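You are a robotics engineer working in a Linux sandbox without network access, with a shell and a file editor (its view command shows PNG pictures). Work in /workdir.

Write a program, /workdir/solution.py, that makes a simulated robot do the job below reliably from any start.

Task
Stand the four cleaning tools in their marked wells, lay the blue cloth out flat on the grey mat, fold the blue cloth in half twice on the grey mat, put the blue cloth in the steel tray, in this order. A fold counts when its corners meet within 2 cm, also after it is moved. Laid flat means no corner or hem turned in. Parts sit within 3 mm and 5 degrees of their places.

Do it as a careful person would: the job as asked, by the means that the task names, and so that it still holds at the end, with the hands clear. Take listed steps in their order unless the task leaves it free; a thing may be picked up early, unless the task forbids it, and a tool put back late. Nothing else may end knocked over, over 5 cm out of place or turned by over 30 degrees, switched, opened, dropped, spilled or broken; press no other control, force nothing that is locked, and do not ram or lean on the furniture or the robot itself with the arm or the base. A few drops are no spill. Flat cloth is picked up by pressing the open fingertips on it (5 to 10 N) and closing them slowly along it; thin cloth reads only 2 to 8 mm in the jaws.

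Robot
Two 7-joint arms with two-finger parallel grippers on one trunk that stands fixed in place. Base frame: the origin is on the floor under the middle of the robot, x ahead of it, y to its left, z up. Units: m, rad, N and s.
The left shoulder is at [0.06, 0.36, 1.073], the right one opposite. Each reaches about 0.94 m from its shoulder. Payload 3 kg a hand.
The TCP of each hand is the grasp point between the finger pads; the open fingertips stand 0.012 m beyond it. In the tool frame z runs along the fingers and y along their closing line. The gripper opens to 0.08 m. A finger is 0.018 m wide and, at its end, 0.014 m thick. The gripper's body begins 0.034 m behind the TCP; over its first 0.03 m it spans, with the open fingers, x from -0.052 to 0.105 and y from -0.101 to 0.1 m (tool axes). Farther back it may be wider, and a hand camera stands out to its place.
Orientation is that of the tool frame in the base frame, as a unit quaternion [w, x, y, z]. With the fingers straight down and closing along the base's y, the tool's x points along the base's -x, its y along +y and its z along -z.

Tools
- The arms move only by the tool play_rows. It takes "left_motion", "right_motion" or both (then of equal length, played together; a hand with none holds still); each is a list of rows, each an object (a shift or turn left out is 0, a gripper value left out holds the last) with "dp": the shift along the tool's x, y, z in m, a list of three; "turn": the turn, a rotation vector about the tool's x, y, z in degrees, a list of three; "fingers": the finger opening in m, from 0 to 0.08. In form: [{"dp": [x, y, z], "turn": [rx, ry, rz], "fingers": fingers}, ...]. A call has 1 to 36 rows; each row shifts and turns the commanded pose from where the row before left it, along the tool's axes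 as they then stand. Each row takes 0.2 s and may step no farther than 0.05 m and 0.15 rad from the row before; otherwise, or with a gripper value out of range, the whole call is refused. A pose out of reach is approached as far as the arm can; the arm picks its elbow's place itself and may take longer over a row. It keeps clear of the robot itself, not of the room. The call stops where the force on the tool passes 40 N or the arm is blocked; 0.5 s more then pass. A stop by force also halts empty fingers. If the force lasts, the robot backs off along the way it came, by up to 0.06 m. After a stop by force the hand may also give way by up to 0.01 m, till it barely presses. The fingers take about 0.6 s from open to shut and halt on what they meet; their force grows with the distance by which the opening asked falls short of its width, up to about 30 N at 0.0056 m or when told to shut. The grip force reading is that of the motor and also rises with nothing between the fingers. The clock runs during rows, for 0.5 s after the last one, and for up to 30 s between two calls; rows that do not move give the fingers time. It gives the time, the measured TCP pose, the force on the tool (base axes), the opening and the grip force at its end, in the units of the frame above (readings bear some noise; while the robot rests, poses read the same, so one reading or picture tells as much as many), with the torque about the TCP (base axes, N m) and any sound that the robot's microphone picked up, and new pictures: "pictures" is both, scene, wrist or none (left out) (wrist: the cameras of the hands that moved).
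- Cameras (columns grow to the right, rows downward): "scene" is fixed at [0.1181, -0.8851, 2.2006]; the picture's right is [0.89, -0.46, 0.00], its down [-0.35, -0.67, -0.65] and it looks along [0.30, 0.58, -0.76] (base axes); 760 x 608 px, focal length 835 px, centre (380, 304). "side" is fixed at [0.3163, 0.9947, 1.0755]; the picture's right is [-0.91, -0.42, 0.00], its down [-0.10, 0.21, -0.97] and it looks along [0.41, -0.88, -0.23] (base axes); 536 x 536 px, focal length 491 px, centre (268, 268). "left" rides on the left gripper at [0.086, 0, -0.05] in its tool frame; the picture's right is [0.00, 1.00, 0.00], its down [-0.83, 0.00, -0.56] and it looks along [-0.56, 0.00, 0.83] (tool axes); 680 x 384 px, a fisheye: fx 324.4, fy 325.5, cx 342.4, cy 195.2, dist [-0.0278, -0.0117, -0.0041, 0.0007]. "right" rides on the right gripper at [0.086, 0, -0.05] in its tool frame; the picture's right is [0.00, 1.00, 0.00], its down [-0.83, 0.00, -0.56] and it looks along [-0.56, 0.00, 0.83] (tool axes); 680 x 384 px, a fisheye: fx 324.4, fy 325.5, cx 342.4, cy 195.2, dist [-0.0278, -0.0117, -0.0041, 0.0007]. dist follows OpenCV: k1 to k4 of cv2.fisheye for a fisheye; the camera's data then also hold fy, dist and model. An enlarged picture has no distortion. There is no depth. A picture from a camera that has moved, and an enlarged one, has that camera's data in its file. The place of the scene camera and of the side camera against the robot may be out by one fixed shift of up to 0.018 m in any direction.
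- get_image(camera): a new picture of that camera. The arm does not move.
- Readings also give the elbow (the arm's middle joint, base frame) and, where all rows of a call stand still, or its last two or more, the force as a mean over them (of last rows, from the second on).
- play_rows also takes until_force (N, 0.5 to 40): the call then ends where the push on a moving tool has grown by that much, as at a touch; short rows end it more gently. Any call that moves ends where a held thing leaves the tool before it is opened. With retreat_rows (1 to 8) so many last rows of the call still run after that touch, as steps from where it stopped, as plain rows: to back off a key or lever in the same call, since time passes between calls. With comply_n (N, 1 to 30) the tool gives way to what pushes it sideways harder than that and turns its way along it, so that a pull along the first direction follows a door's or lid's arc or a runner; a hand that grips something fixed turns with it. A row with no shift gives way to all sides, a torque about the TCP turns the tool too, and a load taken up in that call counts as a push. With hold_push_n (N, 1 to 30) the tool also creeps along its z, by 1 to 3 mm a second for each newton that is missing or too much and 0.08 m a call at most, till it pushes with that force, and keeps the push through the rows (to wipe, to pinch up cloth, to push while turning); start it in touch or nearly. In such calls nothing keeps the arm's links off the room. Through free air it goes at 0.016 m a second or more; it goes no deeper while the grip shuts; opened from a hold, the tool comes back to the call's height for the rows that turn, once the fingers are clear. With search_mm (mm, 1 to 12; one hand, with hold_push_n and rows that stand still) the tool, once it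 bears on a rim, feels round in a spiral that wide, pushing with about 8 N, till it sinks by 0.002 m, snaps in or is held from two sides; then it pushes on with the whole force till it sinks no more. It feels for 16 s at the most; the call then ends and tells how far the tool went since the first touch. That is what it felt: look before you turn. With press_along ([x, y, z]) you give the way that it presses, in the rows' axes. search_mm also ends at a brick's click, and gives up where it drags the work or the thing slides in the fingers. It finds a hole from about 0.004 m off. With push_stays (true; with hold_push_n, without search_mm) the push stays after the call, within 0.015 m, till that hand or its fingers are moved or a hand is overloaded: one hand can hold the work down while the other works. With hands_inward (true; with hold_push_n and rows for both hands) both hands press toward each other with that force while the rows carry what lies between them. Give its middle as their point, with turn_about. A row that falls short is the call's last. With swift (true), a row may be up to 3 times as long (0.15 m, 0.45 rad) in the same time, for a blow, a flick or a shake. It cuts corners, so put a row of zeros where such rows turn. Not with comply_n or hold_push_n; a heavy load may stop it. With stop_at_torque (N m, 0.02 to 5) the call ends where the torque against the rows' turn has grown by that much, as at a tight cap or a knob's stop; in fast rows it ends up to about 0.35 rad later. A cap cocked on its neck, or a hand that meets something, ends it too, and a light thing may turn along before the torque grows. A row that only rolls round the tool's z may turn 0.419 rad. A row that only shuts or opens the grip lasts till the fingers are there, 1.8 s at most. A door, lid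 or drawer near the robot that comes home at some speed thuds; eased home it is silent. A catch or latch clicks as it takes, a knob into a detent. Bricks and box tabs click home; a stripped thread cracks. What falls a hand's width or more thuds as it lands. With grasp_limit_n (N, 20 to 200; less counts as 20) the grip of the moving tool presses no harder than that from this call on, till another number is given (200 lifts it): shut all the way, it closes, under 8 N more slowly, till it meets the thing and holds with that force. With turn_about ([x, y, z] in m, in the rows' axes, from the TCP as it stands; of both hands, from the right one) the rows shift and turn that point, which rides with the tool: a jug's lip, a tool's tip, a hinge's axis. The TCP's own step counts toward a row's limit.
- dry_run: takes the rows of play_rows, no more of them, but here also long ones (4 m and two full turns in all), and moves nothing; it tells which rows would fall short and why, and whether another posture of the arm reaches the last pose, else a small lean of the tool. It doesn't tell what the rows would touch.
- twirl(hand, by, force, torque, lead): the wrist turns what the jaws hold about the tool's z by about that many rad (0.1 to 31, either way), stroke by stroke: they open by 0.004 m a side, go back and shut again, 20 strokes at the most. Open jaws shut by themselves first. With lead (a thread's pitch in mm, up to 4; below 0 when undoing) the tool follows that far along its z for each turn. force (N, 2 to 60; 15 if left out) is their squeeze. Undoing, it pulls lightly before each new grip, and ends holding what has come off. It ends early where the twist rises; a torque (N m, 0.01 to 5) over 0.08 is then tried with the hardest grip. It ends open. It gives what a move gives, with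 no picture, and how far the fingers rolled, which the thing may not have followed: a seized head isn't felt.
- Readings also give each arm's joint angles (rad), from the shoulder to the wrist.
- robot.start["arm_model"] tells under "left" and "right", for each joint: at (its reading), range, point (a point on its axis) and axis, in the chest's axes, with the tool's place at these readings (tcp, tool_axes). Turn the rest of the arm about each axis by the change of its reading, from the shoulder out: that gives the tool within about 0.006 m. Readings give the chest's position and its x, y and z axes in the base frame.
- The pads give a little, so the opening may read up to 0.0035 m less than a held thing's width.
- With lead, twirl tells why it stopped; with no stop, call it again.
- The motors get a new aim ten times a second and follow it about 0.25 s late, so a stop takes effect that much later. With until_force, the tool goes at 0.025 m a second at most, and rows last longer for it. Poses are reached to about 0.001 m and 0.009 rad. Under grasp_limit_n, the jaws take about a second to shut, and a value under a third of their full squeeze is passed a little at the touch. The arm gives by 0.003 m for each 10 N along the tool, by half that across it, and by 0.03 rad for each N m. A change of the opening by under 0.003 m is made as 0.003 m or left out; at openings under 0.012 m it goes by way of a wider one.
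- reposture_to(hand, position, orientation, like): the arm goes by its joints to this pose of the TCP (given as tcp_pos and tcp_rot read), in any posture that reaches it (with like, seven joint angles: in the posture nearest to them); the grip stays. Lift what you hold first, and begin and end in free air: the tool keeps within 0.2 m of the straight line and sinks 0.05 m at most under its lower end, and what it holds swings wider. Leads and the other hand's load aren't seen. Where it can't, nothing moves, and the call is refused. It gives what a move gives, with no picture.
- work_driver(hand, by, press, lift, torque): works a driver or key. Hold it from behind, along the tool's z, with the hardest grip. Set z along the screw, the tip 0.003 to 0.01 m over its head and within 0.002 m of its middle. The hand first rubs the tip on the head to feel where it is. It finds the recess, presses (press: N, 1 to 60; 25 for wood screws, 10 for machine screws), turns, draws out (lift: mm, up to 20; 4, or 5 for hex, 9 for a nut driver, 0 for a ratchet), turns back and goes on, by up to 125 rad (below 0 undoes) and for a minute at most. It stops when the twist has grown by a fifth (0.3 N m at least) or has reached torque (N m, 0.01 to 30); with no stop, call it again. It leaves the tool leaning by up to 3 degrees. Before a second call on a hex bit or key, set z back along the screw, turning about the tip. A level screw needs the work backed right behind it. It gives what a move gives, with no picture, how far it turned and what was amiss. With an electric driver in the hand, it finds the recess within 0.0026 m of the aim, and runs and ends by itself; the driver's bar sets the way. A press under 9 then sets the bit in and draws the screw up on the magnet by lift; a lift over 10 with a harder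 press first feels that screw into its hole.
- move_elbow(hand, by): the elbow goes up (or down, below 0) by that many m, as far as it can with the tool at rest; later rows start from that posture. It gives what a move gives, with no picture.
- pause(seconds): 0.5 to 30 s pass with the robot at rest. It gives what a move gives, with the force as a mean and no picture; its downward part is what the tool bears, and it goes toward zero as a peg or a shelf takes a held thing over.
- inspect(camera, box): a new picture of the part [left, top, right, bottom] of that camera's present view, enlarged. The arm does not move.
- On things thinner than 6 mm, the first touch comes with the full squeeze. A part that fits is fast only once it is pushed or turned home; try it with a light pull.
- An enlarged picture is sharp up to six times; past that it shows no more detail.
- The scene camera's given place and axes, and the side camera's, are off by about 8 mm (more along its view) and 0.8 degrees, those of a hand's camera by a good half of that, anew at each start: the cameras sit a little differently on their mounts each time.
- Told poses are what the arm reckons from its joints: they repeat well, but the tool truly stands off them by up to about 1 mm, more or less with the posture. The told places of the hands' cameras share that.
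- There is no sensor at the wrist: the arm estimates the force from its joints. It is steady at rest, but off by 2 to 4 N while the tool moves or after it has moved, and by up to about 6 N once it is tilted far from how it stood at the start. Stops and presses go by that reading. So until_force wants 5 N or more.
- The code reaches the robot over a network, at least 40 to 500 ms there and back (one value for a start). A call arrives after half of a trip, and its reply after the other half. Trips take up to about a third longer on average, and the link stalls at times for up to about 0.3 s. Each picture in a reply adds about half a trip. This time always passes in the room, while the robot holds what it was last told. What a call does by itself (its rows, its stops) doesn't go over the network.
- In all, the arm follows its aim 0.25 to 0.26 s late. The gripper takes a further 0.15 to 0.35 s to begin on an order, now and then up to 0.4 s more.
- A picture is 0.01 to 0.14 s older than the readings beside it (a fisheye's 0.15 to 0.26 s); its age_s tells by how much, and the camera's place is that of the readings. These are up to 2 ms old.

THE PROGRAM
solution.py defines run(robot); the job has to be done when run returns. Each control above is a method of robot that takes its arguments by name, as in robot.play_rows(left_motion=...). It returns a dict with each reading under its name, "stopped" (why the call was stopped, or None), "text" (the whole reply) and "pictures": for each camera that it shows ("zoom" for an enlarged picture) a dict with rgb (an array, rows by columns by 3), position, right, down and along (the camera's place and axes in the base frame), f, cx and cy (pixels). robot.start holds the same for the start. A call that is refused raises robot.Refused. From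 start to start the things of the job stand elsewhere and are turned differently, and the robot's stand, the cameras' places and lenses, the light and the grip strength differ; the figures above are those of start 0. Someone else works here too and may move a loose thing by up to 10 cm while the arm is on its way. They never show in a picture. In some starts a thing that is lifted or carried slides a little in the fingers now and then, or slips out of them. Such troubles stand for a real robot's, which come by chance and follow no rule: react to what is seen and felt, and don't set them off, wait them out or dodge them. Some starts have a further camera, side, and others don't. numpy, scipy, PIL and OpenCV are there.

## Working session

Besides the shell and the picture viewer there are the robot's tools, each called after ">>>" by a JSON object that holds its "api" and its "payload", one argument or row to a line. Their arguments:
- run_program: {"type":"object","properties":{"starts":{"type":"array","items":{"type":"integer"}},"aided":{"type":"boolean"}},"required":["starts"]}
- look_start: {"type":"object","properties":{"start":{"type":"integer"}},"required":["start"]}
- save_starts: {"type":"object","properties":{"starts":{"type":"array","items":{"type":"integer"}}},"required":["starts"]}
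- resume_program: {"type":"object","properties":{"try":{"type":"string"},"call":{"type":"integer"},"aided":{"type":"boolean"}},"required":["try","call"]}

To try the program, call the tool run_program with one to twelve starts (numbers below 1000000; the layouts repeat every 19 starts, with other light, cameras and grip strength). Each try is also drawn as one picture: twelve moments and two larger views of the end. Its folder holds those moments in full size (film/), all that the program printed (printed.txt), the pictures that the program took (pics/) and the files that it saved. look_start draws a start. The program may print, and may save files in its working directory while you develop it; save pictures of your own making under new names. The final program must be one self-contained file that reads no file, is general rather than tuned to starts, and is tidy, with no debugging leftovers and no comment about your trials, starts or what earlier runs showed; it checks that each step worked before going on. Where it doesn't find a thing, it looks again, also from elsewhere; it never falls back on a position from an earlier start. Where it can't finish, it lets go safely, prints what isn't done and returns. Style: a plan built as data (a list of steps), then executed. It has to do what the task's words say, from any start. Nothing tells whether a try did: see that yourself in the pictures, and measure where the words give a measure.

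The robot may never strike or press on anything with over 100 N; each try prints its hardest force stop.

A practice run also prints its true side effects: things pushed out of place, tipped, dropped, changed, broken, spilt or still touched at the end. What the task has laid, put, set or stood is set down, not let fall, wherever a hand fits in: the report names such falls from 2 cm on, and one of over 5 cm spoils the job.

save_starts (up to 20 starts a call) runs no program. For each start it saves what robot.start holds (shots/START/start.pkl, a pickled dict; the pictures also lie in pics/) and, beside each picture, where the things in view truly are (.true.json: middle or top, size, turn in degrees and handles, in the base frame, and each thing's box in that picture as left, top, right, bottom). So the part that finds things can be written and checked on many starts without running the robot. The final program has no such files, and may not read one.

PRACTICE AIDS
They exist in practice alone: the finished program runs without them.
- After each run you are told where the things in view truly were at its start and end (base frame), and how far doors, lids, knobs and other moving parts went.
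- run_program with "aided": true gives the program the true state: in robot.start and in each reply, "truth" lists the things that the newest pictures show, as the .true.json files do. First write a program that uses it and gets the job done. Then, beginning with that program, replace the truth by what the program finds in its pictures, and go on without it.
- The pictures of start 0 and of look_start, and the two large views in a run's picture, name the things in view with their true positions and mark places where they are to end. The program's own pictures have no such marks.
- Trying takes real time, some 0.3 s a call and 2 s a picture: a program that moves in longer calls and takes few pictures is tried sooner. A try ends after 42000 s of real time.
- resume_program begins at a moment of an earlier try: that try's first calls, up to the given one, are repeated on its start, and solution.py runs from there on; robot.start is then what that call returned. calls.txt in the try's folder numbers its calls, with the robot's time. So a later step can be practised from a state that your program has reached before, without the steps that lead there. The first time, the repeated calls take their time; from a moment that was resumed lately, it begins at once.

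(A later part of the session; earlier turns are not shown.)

```bash
cd /workdir; cat dev/p/50_rack.py
```

```text
# ---------------------------------------------------------------------------- standing the tools

TOOL_SEARCHES = (   # views, and the middle and reach of the area searched, from the middle of the mat
    ((Pose(vec(0.1, 0.26, 0.3), 90), Pose(vec(-0.12, 0.26, 0.3), 90), Pose(vec(-0.16, 0.35, 0.3), 0)),
     vec(0.05, 0.33, 0), (0.3, 0.18)),
    ((Pose(vec(0.02, 0.35, 0.32), 0), Pose(vec(0, 0.36, 0.32), -90), Pose(vec(-0.16, 0.36, 0.32), -90)),
     vec(0.05, 0.24, 0), (0.32, 0.32)),
    ((Pose(vec(-0.2, 0.05, 0.36), 0), Pose(vec(0, 0.05, 0.36), 0), Pose(vec(0, 0.1, 0.36), -90),
      Pose(vec(0, 0.46, 0.36), 90), Pose(vec(-0.15, 0.5, 0.36), 0)),
     vec(0.05, 0.2, 0), (0.34, 0.55)),
)
CLOSE_VIEWS = (Pose(vec(0, 0.02, 0.19), -90), Pose(vec(0, 0, 0.19), 0), Pose(vec(0, -0.02, 0.19), 80))
ABOVE_RIM = (0.026, 1)  # the heights on a tool that show when it stands in its well
OVER_TOOLS = 0.15       # a height at which the fingers pass over all the tools
BODY = vec(-0.052, 0, -0.3), vec(0.105, 0.101, -0.034)


def clearance(pose, opening, points):
    """The least distance between the hand and some points; below 0 if one is inside."""
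    local = (points - pose.at) @ pose.axes
    local[:, 1] = abs(local[:, 1])
    flare = 0.5 * np.clip(FINGERTIP - local[:, 2:], 0, 0.046) * Y
    finger = vec(-0.01, opening / 2, -0.034), vec(0.01, opening / 2 + 0.014, FINGERTIP) + flare
    gaps = [np.maximum(low - local, local - high) for low, high in (BODY, finger)]
    return min((np.linalg.norm(gap.clip(0), axis=1) + gap.max(1).clip(None, 0)).min() for gap in gaps)


def lowest(pose):
    """The height of the lowest corner of the hand's body."""
    return min((pose.at + pose.axes @ vec(end[0], 0, BODY[1][2]))[2] for end in BODY)


def setting_pose(goal, held, yaw):
    """The pose in which the hand gives a held tool a stance."""
    plumb = Pose(np.zeros(3), yaw)
    axes = Rotation.align_vectors([goal.axis], [held.in_room(plumb).axis])[0].as_matrix() @ plumb.axes
    return Pose.of(goal.foot - axes @ held.foot, axes, yaw)


def distance_to_line(points, start, end):
    along = np.clip((points - start) @ (end - start) / np.sum((end - start) ** 2), 0, 1)
    return np.linalg.norm(points - start - np.outer(along, end - start), axis=1).min()


class Racking:
    """Stands the tools in their wells, with the left hand."""

    def __init__(self, arms, scene):
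        self.arms, self.scene = arms, scene

    @property
    def pose(self):
        return self.arms.pose("left")

    @property
    def holding(self):
        return self.arms.opening("left") > 0.003 and self.arms.reply["left_grasp_force"] > 10

    def seat(self, tool):
        return Stance(self.scene.wells[tool] + WELL_FLOOR * Z, Z)

    def seated(self, tool):
        return tool in self.scene.stances and np.allclose(self.scene.stances[tool].foot, self.seat(tool).foot)

    def grounded(self, foot):
        """An upright stance on the bench, on the mat or on the plate that bears the wells."""
        wells = np.array(list(self.scene.wells.values()))
        on_plate = ((wells.min(0) - 0.035 < foot) & (foot < wells.max(0) + 0.035))[:2].all()
        on_mat = (abs(foot - self.scene.mat) < MAT_HALF)[:2].all()
        return Stance(level(foot) + (WELL_FLOOR * on_plate + MAT_TOP * on_mat) * Z, Z)

    def travel(self, goal, fingers=None):
        """Goes over the tools to a pose, and turns only where the leaflet is well away."""
        line = self.scene.mat[0] + 0.1
        start, end = (pose.at_height(max(pose.at[2], OVER_TOOLS + 0.0015 * np.linalg.norm(pose.tilt)))
                      for pose in (self.pose, goal))
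        way = [start] + [pose.moved(min(0, line - pose.at[0]) * X) for pose in (start, end)] + [end, goal]
        self.arms.follow({"left": way}, [1] * len(way), fingers)

    def feel_way(self, goal, force, step=0.005):
        """Goes slowly to a pose; tells whether the hand met something on the way."""
        count = int(np.linalg.norm(goal.at - self.pose.at) / step) + 1
        return self.arms.play(self.arms.rows({"left": [goal]}, [count]), until_force=force) is not None

    def note(self, tool, views, grid):
        """Looks for a tool in some views; tells whether it was found."""
        seat = self.seat(tool)
        if best_match(views, tool, seat[None], ABOVE_RIM)[1] > 0.35:
            self.travel(Pose(seat.at(0.16), 80), WIDE_OPEN)
            if self.sight(tool, seat, 0.008, ABOVE_RIM):
                self.scene.stances[tool] = seat
                return True
        stance, score = find_tool(views, tool, grid)
        self.scene.stances.pop(tool, None)
        if score > 1.05:
            self.scene.stances[tool] = self.grounded(stance.foot) if stance.upright else stance
        return score > 1.05

    def find_tools(self):
        """Finds the tools that are not in their wells yet, from more and more places if need be."""
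        mat, views = self.scene.mat, []
        missing = [tool for tool in TOOLS if not self.seated(tool)]
        for poses, middle, reach in TOOL_SEARCHES:
            if missing:
                self.travel(self.arms.in_reach("left", poses[0].moved(mat)), WIDE_OPEN)
                views += look_round(self.arms, "left", mat, poses)
                missing = [tool for tool in missing if not self.note(tool, views, Grid(mat + middle, *reach, 0.004))]

    def inspect(self, tool):
        """Measures a fallen tool from close above it."""
        middle = level(self.scene.stances[tool].at(tool.length / 2))
        over = middle + min(0, self.scene.mat[0] + 0.1 - middle[0]) * X
        self.travel(self.arms.in_reach("left", CLOSE_VIEWS[0].moved(over)), WIDE_OPEN)
        if not self.note(tool, look_round(self.arms, "left", over, CLOSE_VIEWS), Grid(middle, 0.09, 0.09, 0.003)):
            raise Trouble(f"the {tool.name} is not where it was")

    def rate(self, pose, opening, stance, obstacles):
        """How good a pose is for taking or setting down a tool: by the room round the hand,
        the camera's sight of the tool and the turn of the wrist."""
        above = pose.moved(0.06 * Z)
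        reachable = self.arms.reaches("left", pose) and self.arms.reaches("left", above)
        if not reachable or self.arms.allowed_yaw("left", pose) != pose.yaw:
            return -np.inf
        room = min(clearance(pose.moved(lift * Z), opening, obstacles) for lift in (0, 0.025, 0.06))
        sight = distance_to_line(obstacles, stance.foot + 0.03 * stance.axis, above.at + above.axes @ CAMERA)
        return 100 * min(room, 0.008) + 10 * min(room, 0.02) + 10 * min(sight, 0.02) - abs(pose.yaw) / 1500

    def plan(self, tool):
        """(rating, pose for taking an upright tool, yaw for setting it into its well)."""
        stance, seat, obstacles, plans = self.scene.stances[tool], self.seat(tool), self.scene.obstacles(tool), []
        for pitch in (0, 6, -6, 12, -12, 18, -18, 24, -24):
            grips = [Pose(stance.foot + tool.grip * Z, yaw).leant(pitch, yaw) for yaw in range(-195, 120, 15)]
            held = stance.in_hand(grips[0])
            taking, grip = max(((self.rate(grip, tool.opening, stance, obstacles), grip) for grip in grips),
                               key=itemgetter(0))
            setting, yaw = max((self.rate(setting_pose(seat, held, other.yaw), tool.opening, seat, obstacles)
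                                - abs(other.yaw - grip.yaw) / 1500, other.yaw) for other in grips)
            plans.append((min(taking, setting) + 0.1 * max(taking, setting) - abs(pitch) / 80, grip, yaw))
        return max(plans, key=itemgetter(0))

    def sight(self, tool, stance, reach, heights=WHOLE):
        """Measures a tool again from where the hand is; gives None if it is not about there."""
        view = self.arms.look("left")
        found = fit_level([view], tool, stance, heights, reach + 0.003)
        there = paint_match(view, tool, found[None], heights)[0] > 0.6 and apart(found.foot, stance.foot) < reach
        return found if there else None

    def take(self, tool, grip, opening, hover):
        """Grips a tool, feeling the way down from a height, and gives its stance in the hand."""
        stance = self.scene.stances[tool]
        held = stance.in_hand(grip)
        self.travel(grip.moved((hover + 0.02) * Z), WIDE_OPEN)
        stance = self.sight(tool, stance, 0.01)
        if not stance:
            raise Trouble(f"the {tool.name} is not where it was")
        grip = grip.to(stance.foot - grip.axes @ held.foot)
        self.arms.move({"left": grip.moved(hover * Z)}, fingers=opening)
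        self.arms.set_fingers(["left"], opening)
        if self.feel_way(grip, 6) and self.pose.at[2] > min(grip.at[2] + 0.01, 0.03):
            raise Trouble(f"the hand met something on its way down to the {tool.name}")
        self.arms.set_fingers(["left"], 0)
        if not 0.004 < self.arms.opening("left") < opening - 0.008:
            raise Trouble(f"the fingers missed the {tool.name}")
        return held

    def look_at_held(self, tool, held):
        """Checks that the tool is still in the hand; gives its stance there, and the view."""
        view = self.arms.look("left")
        if not self.holding:
            raise Trouble(f"the {tool.name} slipped out of the fingers")
        return fit_held(view, tool, self.pose, held), view

    def route(self, tool, held, end):
        """The lowest and shortest clear way for a held tool, from here to over a pose."""
        obstacles = self.scene.obstacles(tool)

        def clear(start, goal):
            poses = [start.blend(goal, share) for share in np.linspace(0, 1, 20)]
            return all(clearance(pose, tool.opening - 0.016, obstacles) > 0.008
                       and distance_to_line(obstacles, held.in_room(pose).foot + tool.radius_above(0) * Z, pose.at)
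                       > tool.radius_above(0) + 0.007 for pose in poses)

        for height in (0.038, 0.135):
            start, goal = (pose.moved((height - held.in_room(pose).foot[2]) * Z) for pose in (self.pose, end))
            shifts = sorted(Grid(np.zeros(3), 0.12, 0.12, 0.04).points.reshape(-1, 3), key=np.linalg.norm)
            for shift, share in itertools.product(shifts, (0.5, 0, 1)):
                turned_so = start.blend(goal, share)
                via = turned_so.to(start.blend(goal, 0.5).at + shift)
                if self.arms.reaches("left", via) and clear(start, via) and clear(via, goal):
                    return [start, via, goal]
        return [start, start.blend(goal, 0.5), goal]

    def carry(self, tool, held, end):
        start, via, goal = self.route(tool, Stance(held.at(-tool.sag), held.axis), end)
        self.arms.move({"left": start}, 0.015)
        legs = [int(apart(one.at, other.at) / 0.02) + 1 for one, other in ((start, via), (via, goal))]
        self.arms.follow({"left": [via, goal]}, legs)

    def insert(self, tool, held, yaw):
        """Lowers the tool into its well, and aims anew after each touch of the rim; gives up
        if it hangs askew. Gives the tool's stance in the hand, and whether it went in."""
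        seat = self.seat(tool)
        for miss in (0 * X, 0 * X, *(0.0015 * heading(yaw + turn) for turn in (0, 180, 90, 270))):
            held, view = self.look_at_held(tool, held)
            if paint_match(view, tool, held.in_room(self.pose)[None], (0, 0.03))[0] < 0.4:
                break
            self.arms.move({"left": setting_pose(seat, held, yaw).moved(0.028 * Z)}, 0.015)
            held, view = self.look_at_held(tool, held)
            foot = fit_level([view], tool, held.in_room(self.pose), (0, 0.03)).foot
            well, _ = find_well([view], tool, seat.foot, (0.003, 0.003), 0.0002, level(view.camera()[0] - foot))
            self.arms.move({"left": self.pose.moved(level(well - foot) + miss - 0.004 * Z)}, 0.002)
            self.feel_way(self.pose.moved((WELL_FLOOR - 0.003 - held.in_room(self.pose).foot[2]) * Z), 9, 0.003)
            if held.in_room(self.pose).foot[2] < WELL_FLOOR + 0.007:
                return held, True
            self.arms.move({"left": self.pose.moved(0.014 * Z)}, 0.007)
        return held, False

    def let_go(self, tool):
        self.arms.set_fingers(["left"], tool.opening)
        self.arms.move({"left": self.pose.moved(0.06 * Z)}, 0.02)
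        self.arms.set_fingers(["left"], WIDE_OPEN)

    def stand_in_well(self, tool, grip, yaw):
        held = self.take(tool, grip, tool.opening, 0.05)
        self.carry(tool, held, setting_pose(self.seat(tool), held, yaw))
        held, went_in = self.insert(tool, held, yaw)
        if not went_in:
            on_mat = setting_pose(max(self.places_on_mat(tool), key=itemgetter(0))[1], held, 0)
            self.carry(tool, held, on_mat)
            self.feel_way(on_mat.moved(-0.01 * Z), 6)
        self.let_go(tool)
        if not self.sight(tool, self.seat(tool), 0.008, ABOVE_RIM):
            raise Trouble(f"the {tool.name} did not go into its well")
        self.scene.stances[tool] = self.seat(tool)

    def grips_on_fallen(self, tool, stance, heights, pitches):
        """(rating, grip, opening) for grips across a fallen tool."""
        obstacles = self.scene.obstacles(tool)
        for height, turn, pitch in itertools.product(heights, range(-360, 361, 180), pitches):
            at, yaw = stance.at(height), bearing(stance.axis) + turn
            grip = Pose(level(at) + max(at[2], 0.018) * Z, yaw).leant(pitch, yaw)
            opening = 2 * tool.radius_near(height) + 0.018
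            if lowest(grip) > 0.006:
                rating = min(self.rate(grip, opening, stance, obstacles), 0.8)
                yield rating - abs(height - 0.035) - abs(pitch) / 900, grip, opening

    def places_on_mat(self, tool):
        """(rating, stance) for standing a tool on the mat, or laying it where it can be stood up from."""
        obstacles = self.scene.obstacles(tool)
        for x, y in itertools.product((-0.12, -0.04), (0.06, 0, -0.06)):
            spot = self.scene.mat + vec(x, y, MAT_TOP)
            room = min(0.15, distance_to_line(obstacles, spot, spot + 0.01 * X)) - 0.1 * abs(y) + 0.01 * x
            yield 0.4 + room, Stance(spot, Z)
            for turn in (-90, 90):
                axis = heading(bearing(spot - SHOULDER["left"]) + turn)
                lying = Stance(spot + tool.radius_above(0) * Z - tool.length / 2 * axis, axis)
                if any(rating > 0.6 and lying.in_hand(grip).axis[0] < 0
                       for rating, grip, _ in self.grips_on_fallen(tool, lying, [tool.grip], [-42])):
                    yield room, lying

    def rescues(self, tool):
        """Ways to take a fallen tool to the mat, as (rating, grip, opening, pose for letting go).
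        It is stood up where the grip allows that, and else laid down to be gripped anew."""
        stance, places = self.scene.stances[tool], list(self.places_on_mat(tool))
        grips = self.grips_on_fallen(tool, stance, (tool.grip, 0.045, 0.03, 0.012), (0, 17, -14, -28, -42))
        for (rating, grip, opening), (bonus, goal) in itertools.product([g for g in grips if g[0] > -2], places):
            held, outward = stance.in_hand(grip), bearing(goal.foot - SHOULDER["left"])
            for end in (setting_pose(goal, held, outward + turn) for turn in (-90, 90)):
                if lowest(end) > 0.006 and np.linalg.norm(end.tilt) < 55 and self.arms.reaches("left", end):
                    yield rating + bonus, grip, opening, end

    def rescue(self, tool):
        self.inspect(tool)
        if self.scene.stances[tool].upright:
            return
        rating, grip, opening, end = max(self.rescues(tool), key=itemgetter(0), default=(-np.inf,) * 4)
        if rating < -1:
            raise Trouble(f"there is no room to take the fallen {tool.name}")
        held = self.take(tool, grip, opening, 0.11)
        self.arms.move({"left": self.pose.moved(0.06 * Z)}, 0.015)
        self.travel(end.moved(0.025 * Z))
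        self.feel_way(end.moved(-0.01 * Z), 6, 0.003)
        stance = held.in_room(self.pose)
        self.scene.stances[tool] = self.grounded(stance.foot) if stance.upright else stance
        self.arms.move({"left": self.pose.moved(0.001 * Z)})
        self.arms.set_fingers(["left"], min(WIDE_OPEN, opening + 0.02))
        self.arms.move({"left": self.pose.moved(-0.05 * self.pose.axes[:, 2])}, 0.015)

    def next_move(self):
        waiting = [tool for tool in self.scene.stances if not self.seated(tool)]
        fallen = [tool for tool in waiting if not self.scene.stances[tool].upright]
        plans = [(tool, *self.plan(tool)) for tool in waiting if tool not in fallen]
        tool, rating, grip, yaw = max(plans, key=lambda plan: min(plan[1], 1.1) - plan[0].length,
                                      default=(None, -1, None, None))
        if fallen and (rating < 0 or max((way[0] for way in self.rescues(fallen[0])), default=0) > 0.45):
            self.rescue(fallen[0])
        elif rating < 0:
            raise Trouble(f"there is no room to take the {tool.name}")
        else:
            self.stand_in_well(tool, grip, yaw)

    def stand_all(self):
        self.find_tools()
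        for _ in range(3 * len(TOOLS)):
            if not all(map(self.seated, self.scene.stances)):
                self.next_move()
        missing = [tool.name for tool in TOOLS if not self.seated(tool)]
        if missing:
            raise Trouble(f"the {missing[0]} is not in its well")

    def recover(self):
        """Frees the hand after trouble, without letting anything fall."""
        if self.holding:
            self.feel_way(self.pose.at_height(0.015), 6)
        self.arms.set_fingers(["left"], np.clip(self.arms.opening("left") + 0.016, 0.04, WIDE_OPEN))
        self.arms.rise(["left"], OVER_TOOLS + 0.03)
```

```bash
cd /workdir; cat dev/p/90_plan.py; cat dev/p/10_core.py; cat /tmp/x_h.py; cat dev/x_log.py
```

```text
# ---------------------------------------------------------------------------- the plan

@dataclass
class Step:
    """An action with its check, and the way to free the hands after trouble. A step that
    builds on the one before it goes back to that one if its result does not hold any more."""
    goal: str
    action: callable
    recover: callable
    check: callable = lambda: None
    tries: int = 3
    builds_on: bool = False


def make_plan(robot):
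    arms, scene = Arms(robot), Scene()
    racking, folding, stowing = Racking(arms, scene), Folding(arms, scene), Stowing(arms, scene)
    lift_hands = partial(arms.rise, HANDS, 0.2)
    return [
        Step("find the mat and the wells", partial(survey, arms, scene), lift_hands),
        Step("stand the four tools in their wells", racking.stand_all, racking.recover, tries=10),
        Step("set the right camera by the mat", partial(set_right_camera, arms, scene), lift_hands),
        Step("lay the cloth out flat on the mat", folding.lay_out, folding.recover, folding.check_flat, tries=4),
        Step("fold the cloth in half", folding.fold_first, folding.recover, folding.check_half, builds_on=True),
        Step("fold the cloth in half again", folding.fold_second, folding.recover, stowing.check_packet,
             builds_on=True),
        Step("press the corners together", stowing.iron_open_corner, lift_hands, stowing.check_packet, builds_on=True),
        Step("slide the cloth to the bench's edge", stowing.slide_to_edge, stowing.recover, stowing.check_near_edge,
             builds_on=True),
        Step("let its open corner stand out there", stowing.set_overhang, stowing.recover, stowing.check_at_edge,
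             tries=5, builds_on=True),
        Step("put the cloth in the tray", stowing.put_in_tray, stowing.recover, stowing.check_in_tray, builds_on=True),
        Step("leave the cloth folded inside the tray, with the hands clear", partial(park, arms, scene, HANDS),
             lift_hands, stowing.check_tidy, tries=2),
    ]


def works(robot, *actions):
    """Runs some actions; tells whether they all went without trouble."""
    try:
        for action in actions:
            action()
    except (Trouble, robot.Refused, ValueError) as trouble:     # a fit to an empty picture gives a ValueError
        print("Trouble:", trouble)
        return False
    return True


def run(robot):
    plan, index = make_plan(robot), 0
    while index < len(plan) and plan[index].tries > 0:
        step = plan[index]
        step.tries -= 1
        if works(robot, step.action, step.check):
            index += 1
            continue
        works(robot, step.recover)
        while plan[index].builds_on and not works(robot, plan[index - 1].check):
            index -= 1
    for step in plan[index:]:
        print("Not done:", step.goal)
    if index == len(plan):
        print("The job is done.")
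"""Stands four cleaning tools in their wells, then lays out, folds and puts away a cloth.

Places are given as (x, y, height): x and y in the robot's base frame, the height above the
bench top. Lengths are in metres and angles in degrees. All is found with the hand cameras.
"""
import itertools
import re
from dataclasses import dataclass, field
from functools import cached_property, partial
from operator import itemgetter

import cv2
import numpy as np
from scipy.ndimage import gaussian_filter1d
from scipy.optimize import least_squares
from scipy.spatial.transform import Rotation

X, Y, Z = np.eye(3)
HANDS = ("left", "right")
SIDE = {"left": 1, "right": -1}

SHOULDER = {hand: np.array([0.06, 0.36 * SIDE[hand], 1.073]) for hand in HANDS}
WRIST_REACH = 0.708             # farthest distance of the wrist from the shoulder
FINGERTIP = 0.012               # the fingertips stand this far beyond the TCP
USUAL_BENCH_HEIGHT = 0.74       # where the search for the bench top begins
WIDE_OPEN = 0.08
CAMERA = np.array([0.086, 0, -0.05])      # the hand camera's place in the hand
OUT_OF_REACH = "a pose is out of reach"


class Trouble(Exception):
    """A step did not work out."""


# ---------------------------------------------------------------------------- geometry

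def vec(*values):
    return np.array(values, float)


def unit(v):
    return v / (np.linalg.norm(v, axis=-1, keepdims=True) + 1e-15)


def level(p):
    """The point of the bench top under p."""
    return vec(p[0], p[1], 0)


def apart(p, q):
    """Distance as seen from above."""
    return float(np.hypot(p[0] - q[0], p[1] - q[1]))


def heading(angle):
    return vec(np.cos(np.radians(angle)), np.sin(np.radians(angle)), 0)


def bearing(v):
    return float(np.degrees(np.arctan2(v[1], v[0])))


def wrap(angle, period=360):
    return (angle + period / 2) % period - period / 2


def turned(rotation_vector):
    return Rotation.from_rotvec(rotation_vector, degrees=True).as_matrix()


@dataclass(frozen=True)
class Pose:
    """A hand's pose. At yaw 0 the fingers close along y and the camera is on the near side;
    the tilt is a level rotation vector that swings the fingers away from straight down."""
    at: np.ndarray
    yaw: float
    tilt: np.ndarray = field(default_factory=lambda: np.zeros(3))

    @staticmethod
    def of(at, axes, near_yaw):
        swing = np.cross(-Z, axes[:, 2])
        tilt = unit(swing) * np.degrees(np.arctan2(np.linalg.norm(swing), -axes[2, 2]))
        return Pose(at, near_yaw + wrap(bearing(turned(-tilt) @ -axes[:, 0]) - near_yaw), tilt)

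    @cached_property
    def axes(self):
        return turned(self.tilt) @ turned(self.yaw * Z) @ np.diag([-1.0, 1.0, -1.0])

    def to(self, at):
        return Pose(at, self.yaw, self.tilt)

    def moved(self, shift):
        return self.to(self.at + shift)

    def at_height(self, height):
        return self.to(level(self.at) + height * Z)

    def leant(self, angle, toward):
        """The same pose with the fingers swung by an angle toward a bearing."""
        return Pose(self.at, self.yaw, self.tilt + angle * np.cross(heading(toward), Z))

    def blend(self, other, share):
        return Pose(self.at + share * (other.at - self.at),
                    self.yaw + share * (other.yaw - self.yaw),
                    self.tilt + share * (other.tilt - self.tilt))


# ---------------------------------------------------------------------------- cameras

class View:
    """A picture of a hand camera, with the correction of that camera's mount."""

    def __init__(self, arms, hand, picture):
        self.arms, self.hand, self.picture = arms, hand, picture
        self.tool_axes = arms.pose(hand).axes
        self.rgb = np.asarray(picture["rgb"], np.float32)

    def camera(self):
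        """The camera's place, and its axes (right, down, along) as columns."""
        mount, told = self.arms.mount[self.hand], self.picture
        place = told["position"] + self.tool_axes @ mount[:3] - self.arms.bench_height * Z
        axes = np.column_stack([told["right"], told["down"], told["along"]])
        return place, turned(self.tool_axes @ mount[3:]) @ axes

    def _lens(self, angle):
        return angle * np.polyval([*self.picture["dist"][::-1], 1], angle ** 2)

    def pixels(self, points):
        place, axes = self.camera()
        x, y, z = np.moveaxis((points - place) @ axes, -1, 0)
        radius = np.hypot(x, y) + 1e-12
        scale = self._lens(np.minimum(np.arctan2(radius, z), 1.3)) / radius
        told = self.picture
        return np.stack([told["cx"] + told["f"] * x * scale,
                         told["cy"] + told["fy"] * y * scale], -1)

    def rays(self, pixels):
        told = self.picture
        x, y = (pixels[..., 0] - told["cx"]) / told["f"], (pixels[..., 1] - told["cy"]) / told["fy"]
        radius = np.hypot(x, y) + 1e-12
        table = np.linspace(0, 1.3, 400)
        angle = np.interp(radius, self._lens(table), table)
        scale = np.sin(angle) / radius
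        return np.stack([x * scale, y * scale, np.cos(angle)], -1) @ self.camera()[1].T

    def points(self, pixels, height):
        """Where the pixels' rays meet a level plane."""
        place, rays = self.camera()[0], self.rays(pixels)
        return place + rays * ((height - place[2]) / rays[..., 2])[..., None]

    def shows(self, points):
        """Which points lie inside the lens's circle and are not hidden by the hand."""
        u, v = np.moveaxis(self.pixels(points), -1, 0)
        u, rows = u - self.picture["cx"], self.rgb.shape[0]
        return ((np.hypot(u, v - self.picture["cy"]) < 325) & (v > 2)
                & (v < np.where(abs(u) < 70, rows - 12, 268)))

    def colours(self, points):
        """White-balanced colours at an array of points."""
        pixels = self.pixels(points).reshape(-1, 2)
        table = np.resize(pixels, (len(pixels) // 1000 + 1, 1000, 2)).astype(np.float32)
        colours = cv2.remap(self.rgb, table, None, cv2.INTER_LINEAR).reshape(-1, 3)[:len(pixels)]
        return colours.reshape(points.shape) / self.arms.grey[self.hand]


class Grid:
    """A level raster of points round a centre; rows run along x and columns along y."""

    def __init__(self, centre, reach_x, reach_y, step):
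        self.step = step
        half_x, half_y = round(reach_x / step), round(reach_y / step)
        self.origin = centre - step * vec(half_x, half_y, 0)
        rows, columns = np.mgrid[:2 * half_x + 1, :2 * half_y + 1]
        self.points = self.place(rows, columns)

    def place(self, row, column):
        return self.origin + self.step * (np.multiply.outer(row, X) + np.multiply.outer(column, Y))

    def best(self, score):
        return self.place(*np.unravel_index(np.argmax(score), score.shape))


# ---------------------------------------------------------------------------- arms

class Arms:
    """Moves both hands and takes their pictures."""

    def __init__(self, robot):
        self.robot, self.reply = robot, robot.start
        self.bench_height = USUAL_BENCH_HEIGHT
        self.mount = {hand: np.zeros(6) for hand in HANDS}
        self.grey = {hand: np.full(3, 140.0, np.float32) for hand in HANDS}
        self.yaw = dict.fromkeys(HANDS, 0.0)

    def pose(self, hand):
        w, x, y, z = self.reply[hand + "_tcp_rot"]
        axes = Rotation.from_quat([x, y, z, w]).as_matrix()
        return Pose.of(self.reply[hand + "_tcp_pos"] - self.bench_height * Z, axes, self.yaw[hand])

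    def opening(self, hand):
        return self.reply[hand + "_opening"]

    def push(self, hand):
        return self.reply[hand + "_force"][2]

    def reaches(self, hand, pose, limit=WRIST_REACH):
        fingers = pose.axes[:, 2]
        arm = pose.at + self.bench_height * Z - 0.207 * fingers - SHOULDER[hand]
        along = arm @ fingers
        return np.hypot(along, np.linalg.norm(arm - along * fingers) - 0.088) < limit

    @staticmethod
    def allowed_yaw(hand, pose):
        """The yaw nearest to the pose's that the wrist allows, with some room to spare."""
        limits = bearing(pose.at - SHOULDER[hand]) + SIDE[hand] * vec(-185, 100)
        return np.clip(pose.yaw, *sorted(limits))

    def in_reach(self, hand, pose):
        """The pose, leant outward no more than the arm needs."""
        outward = bearing(pose.at - SHOULDER[hand])
        for angle in range(0, 50, 2):
            if self.reaches(hand, pose.leant(angle, outward)):
                break
        return pose.leant(angle, outward)

    def play(self, rows, pictures="none", persist=False, **options):
        """Plays rows for one hand or both, and gives the reason if they were stopped. With
        persist, they go on when a hold seems lost: thin cloth hardly shows in the jaws."""
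        done, total = 0, len(next(iter(rows.values())))
        while done < total:
            part = {hand + "_motion": motion[done:done + 36] for hand, motion in rows.items()}
            last = done + 36 >= total
            self.reply = self.robot.play_rows(**part, pictures=pictures if last else "none", **options)
            for hand in rows:       # the yaw is counted on past half a turn, from the rows' middle
                self.yaw[hand] -= sum(row["turn"][2] for row in part[hand + "_motion"] if "turn" in row) / 2
                self.yaw[hand] = self.pose(hand).yaw
            stop = self.reply["stopped"] or (OUT_OF_REACH if "out of reach" in self.reply["text"] else None)
            row = re.search(r"row (\d+)", stop or "")
            if stop and not (persist and "left the tool" in stop):
                return stop
            done += int(row.group(1)) if row else 36
        return None

    def rows(self, ways, counts, fingers=None):
        """Rows that lead each hand through its poses, with at least so many rows a leg."""
        now = {hand: self.pose(hand) for hand in ways}
        rows = {hand: [] for hand in ways}
        for leg, count in enumerate(counts):
            for hand, way in ways.items():
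                start, goal = now[hand], way[leg]
                angle = np.hypot(goal.yaw - start.yaw, np.linalg.norm(goal.tilt - start.tilt))
                count = max(count, int(np.linalg.norm(goal.at - start.at) / 0.048) + 1, int(angle / 7.5) + 1)
            for hand, way in ways.items():
                poses = [now[hand].blend(way[leg], k / count) for k in range(count + 1)]
                for before, after in zip(poses, poses[1:]):
                    turn = Rotation.from_matrix(before.axes.T @ after.axes).as_rotvec(degrees=True)
                    row = {"dp": (before.axes.T @ (after.at - before.at)).tolist(), "turn": turn.tolist()}
                    rows[hand].append(row if fingers is None else {**row, "fingers": float(fingers)})
                now[hand] = way[leg]
        return rows

    def follow(self, ways, counts, fingers=None, roughly=False, **options):
        """Leads the hands through free air. A stop on the way is trouble, and so is a pose
        out of reach, unless it is enough to get there roughly."""
        stop = self.play(self.rows(ways, counts, fingers), **options)
        if stop and not (roughly and stop == OUT_OF_REACH):
            raise Trouble(stop)

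    def move(self, goals, step=0.04, fingers=None, **options):
        count = max(np.linalg.norm(goal.at - self.pose(hand).at) for hand, goal in goals.items()) / step
        self.follow({hand: [goal] for hand, goal in goals.items()}, [int(count) + 1], fingers, **options)

    def reposture(self, hand, pose, joints):
        """Takes a hand to a pose through free air, in the posture nearest to some joint angles."""
        orientation = np.roll(Rotation.from_matrix(pose.axes).as_quat(), 1)
        self.reply = self.robot.reposture_to(hand=hand, position=(pose.at + self.bench_height * Z).tolist(),
                                             orientation=orientation.tolist(), like=list(joints))
        self.yaw[hand] = pose.yaw
        if self.reply["stopped"]:
            raise Trouble(self.reply["stopped"])

    def rise(self, hands, height, fingers=None):
        low = [hand for hand in hands if self.pose(hand).at[2] < height - 0.005]
        if low:
            self.move({hand: self.in_reach(hand, self.pose(hand).at_height(height)) for hand in low},
                      0.03, fingers)

    def set_fingers(self, hands, opening, **options):
        self.play({hand: [{"fingers": float(opening)}] for hand in hands}, persist=True, **options)

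    def press(self, hands, force):
        for _ in range(4):
            self.play({hand: [{}] * 4 for hand in hands}, persist=True, hold_push_n=force)
            if min(self.push(hand) for hand in hands) > 0.75 * force:
                return

    def look(self, hand):
        """A picture from where the hand is."""
        self.play({hand: [{}]}, pictures="wrist", persist=True)
        return View(self, hand, self.reply["pictures"][hand])

    def look_from(self, poses):
        """Pictures from a pose of one hand or of both, with the fingers out of the way."""
        goals = {hand: self.in_reach(hand, Pose(pose.at, self.allowed_yaw(hand, pose), pose.tilt))
                 for hand, pose in poses.items()}
        self.move(goals, 0.048, WIDE_OPEN, roughly=True)
        self.play({hand: [{}] for hand in poses}, pictures="wrist")
        return [View(self, hand, self.reply["pictures"][hand]) for hand in poses]
SKIP=['camera','cloth','corner']
_fh=fit_held
def fit_held(view,tool,pose,held):
    r=_fh(view,tool,pose,held); g=r.in_room(pose)[None]; t=TRUTH(tool.name)
    LOG('HELD',tool.name,f'V{view.n}','open',view.arms.opening('left'),'change',mm(r.foot-held.foot),'paint',np.round([paint_match(view,tool,g,h)[0] for h in((0,.03),(0,.05))],2),'mid',mm(g[0].at(tool.length/2)+.74*Z),'true',t and mm(t['centre']),t and t.get('tilt'))
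    _H.append((view.n,tool.name,held.foot,held.axis,r.foot,r.axis)); pickle.dump(_H,open('held.pkl','wb'))
    return r
_H=[]
_c=Racking.carry
def _carry(s,tool,*a):
    o=s.arms.opening('left'); _c(s,tool,*a); LOG('carried',tool.name,o,s.arms.opening('left'),s.arms.reply['left_grasp_force'])
Racking.carry=_carry
watch(Racking,'take','rescue','let_go')
import pickle,traceback,functools
np.set_printoptions(precision=4,suppress=True,linewidth=200)
_L=open('log.txt','w'); _J=open('joints.txt','w'); _A=[]; _V=[]; _N=[0]
def LOG(*a): print(f"[{_N[0]} {_A[0].reply['time_s']:.0f}s]" if _A else '',*a,file=_L,flush=True)
def _f(x):
    if isinstance(x,Tool): return x.name
    if isinstance(x,Pose): return f'P({x.at} y{x.yaw:.0f} t{x.tilt[:2].round(1)})'
    if isinstance(x,Stance): return f'S({x.foot} {np.round(x.axis,3)})' if x.foot.ndim==1 else 'Ss'
    if isinstance(x,View): return f'V{x.n}'
    if isinstance(x,(tuple,list)): return '('+', '.join(_f(y) for y in x[:6])+')'
    if isinstance(x,dict): return '{'+', '.join(f'{_f(k)}:{_f(y)}' for k,y in x.items())+'}'
    if isinstance(x,(float,np.floating)): return f'{x:.4f}'
    if isinstance(x,np.ndarray): return str(x) if x.size<9 else 'arr'
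    if isinstance(x,(str,int,bool,np.bool_)) or x is None: return str(x)
    return '.'
def TRUTH(name):
    return _T.get(name)
_T={}
class _R:
    def __init__(s,r): s.r=r; s.start=r.start; s.Refused=r.Refused; s.t(r.start)
    def t(s,o):
        for t in o.get('truth') or []: _T[t['name']]=t
    def __getattr__(s,n):
        f=getattr(s.r,n)
        def g(**k):
            _N[0]+=1; o=f(**k); s.t(o)
            if 'left_joint angles' in o: _J.write(f"{_N[0]} {n} {np.round(o['left_joint angles'],2).tolist()} {np.round(o['right_joint angles'],2).tolist()}\n"); _J.flush()
            if o.get('stopped'): LOG('   STOP',o['stopped'][:110])
            for l in o['text'].split('\n'):
                if 'sound' in l.lower() or 'short' in l or 'reach' in l or 'heard' in l: LOG('   TEXT',l[:200])
            return o
        return g
def watch(owner,*names):
    for n in names:
        f=owner[n] if isinstance(owner,dict) else getattr(owner,n)
        def mk(f,n):
            @functools.wraps(f)
            def g(*a,**k):
                try: r=f(*a,**k)
                except Trouble as e: LOG(n,_f(a),'TROUBLE',e); raise
                x=''
                for t in a:
                    if isinstance(t,Tool) and TRUTH(t.name): x=f" | true {TRUTH(t.name)['centre']} tilt {TRUTH(t.name).get('tilt')}"
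                LOG(n,_f([y for y in a if _f(y)!='.']),'->',_f(r),x); return r
            return g
        if isinstance(owner,dict): owner[n]=mk(f,n)
        else: setattr(owner,n,mk(f,n))
_vi=View.__init__
def _vinit(s,arms,hand,picture):
    _vi(s,arms,hand,picture); s.n=_N[0]
    _V.append(dict(n=s.n,hand=hand,pic={k:v for k,v in picture.items() if k!='rgb'},axes=s.tool_axes,at=arms.pose(hand).at,yaw=arms.pose(hand).yaw,mount=dict(arms.mount),grey=dict(arms.grey),bench=arms.bench_height,opening=arms.opening(hand),truth=dict(_T)))
View.__init__=_vinit
_ai=Arms.__init__
def _ainit(s,robot): _ai(s,_R(robot)); _A.append(s)
Arms.__init__=_ainit
def guarded(f,*a):
    try: f(*a)
    except Exception as e: LOG(traceback.format_exc()); print('EXC',repr(e))
    pickle.dump(_V,open('views.pkl','wb'))
```

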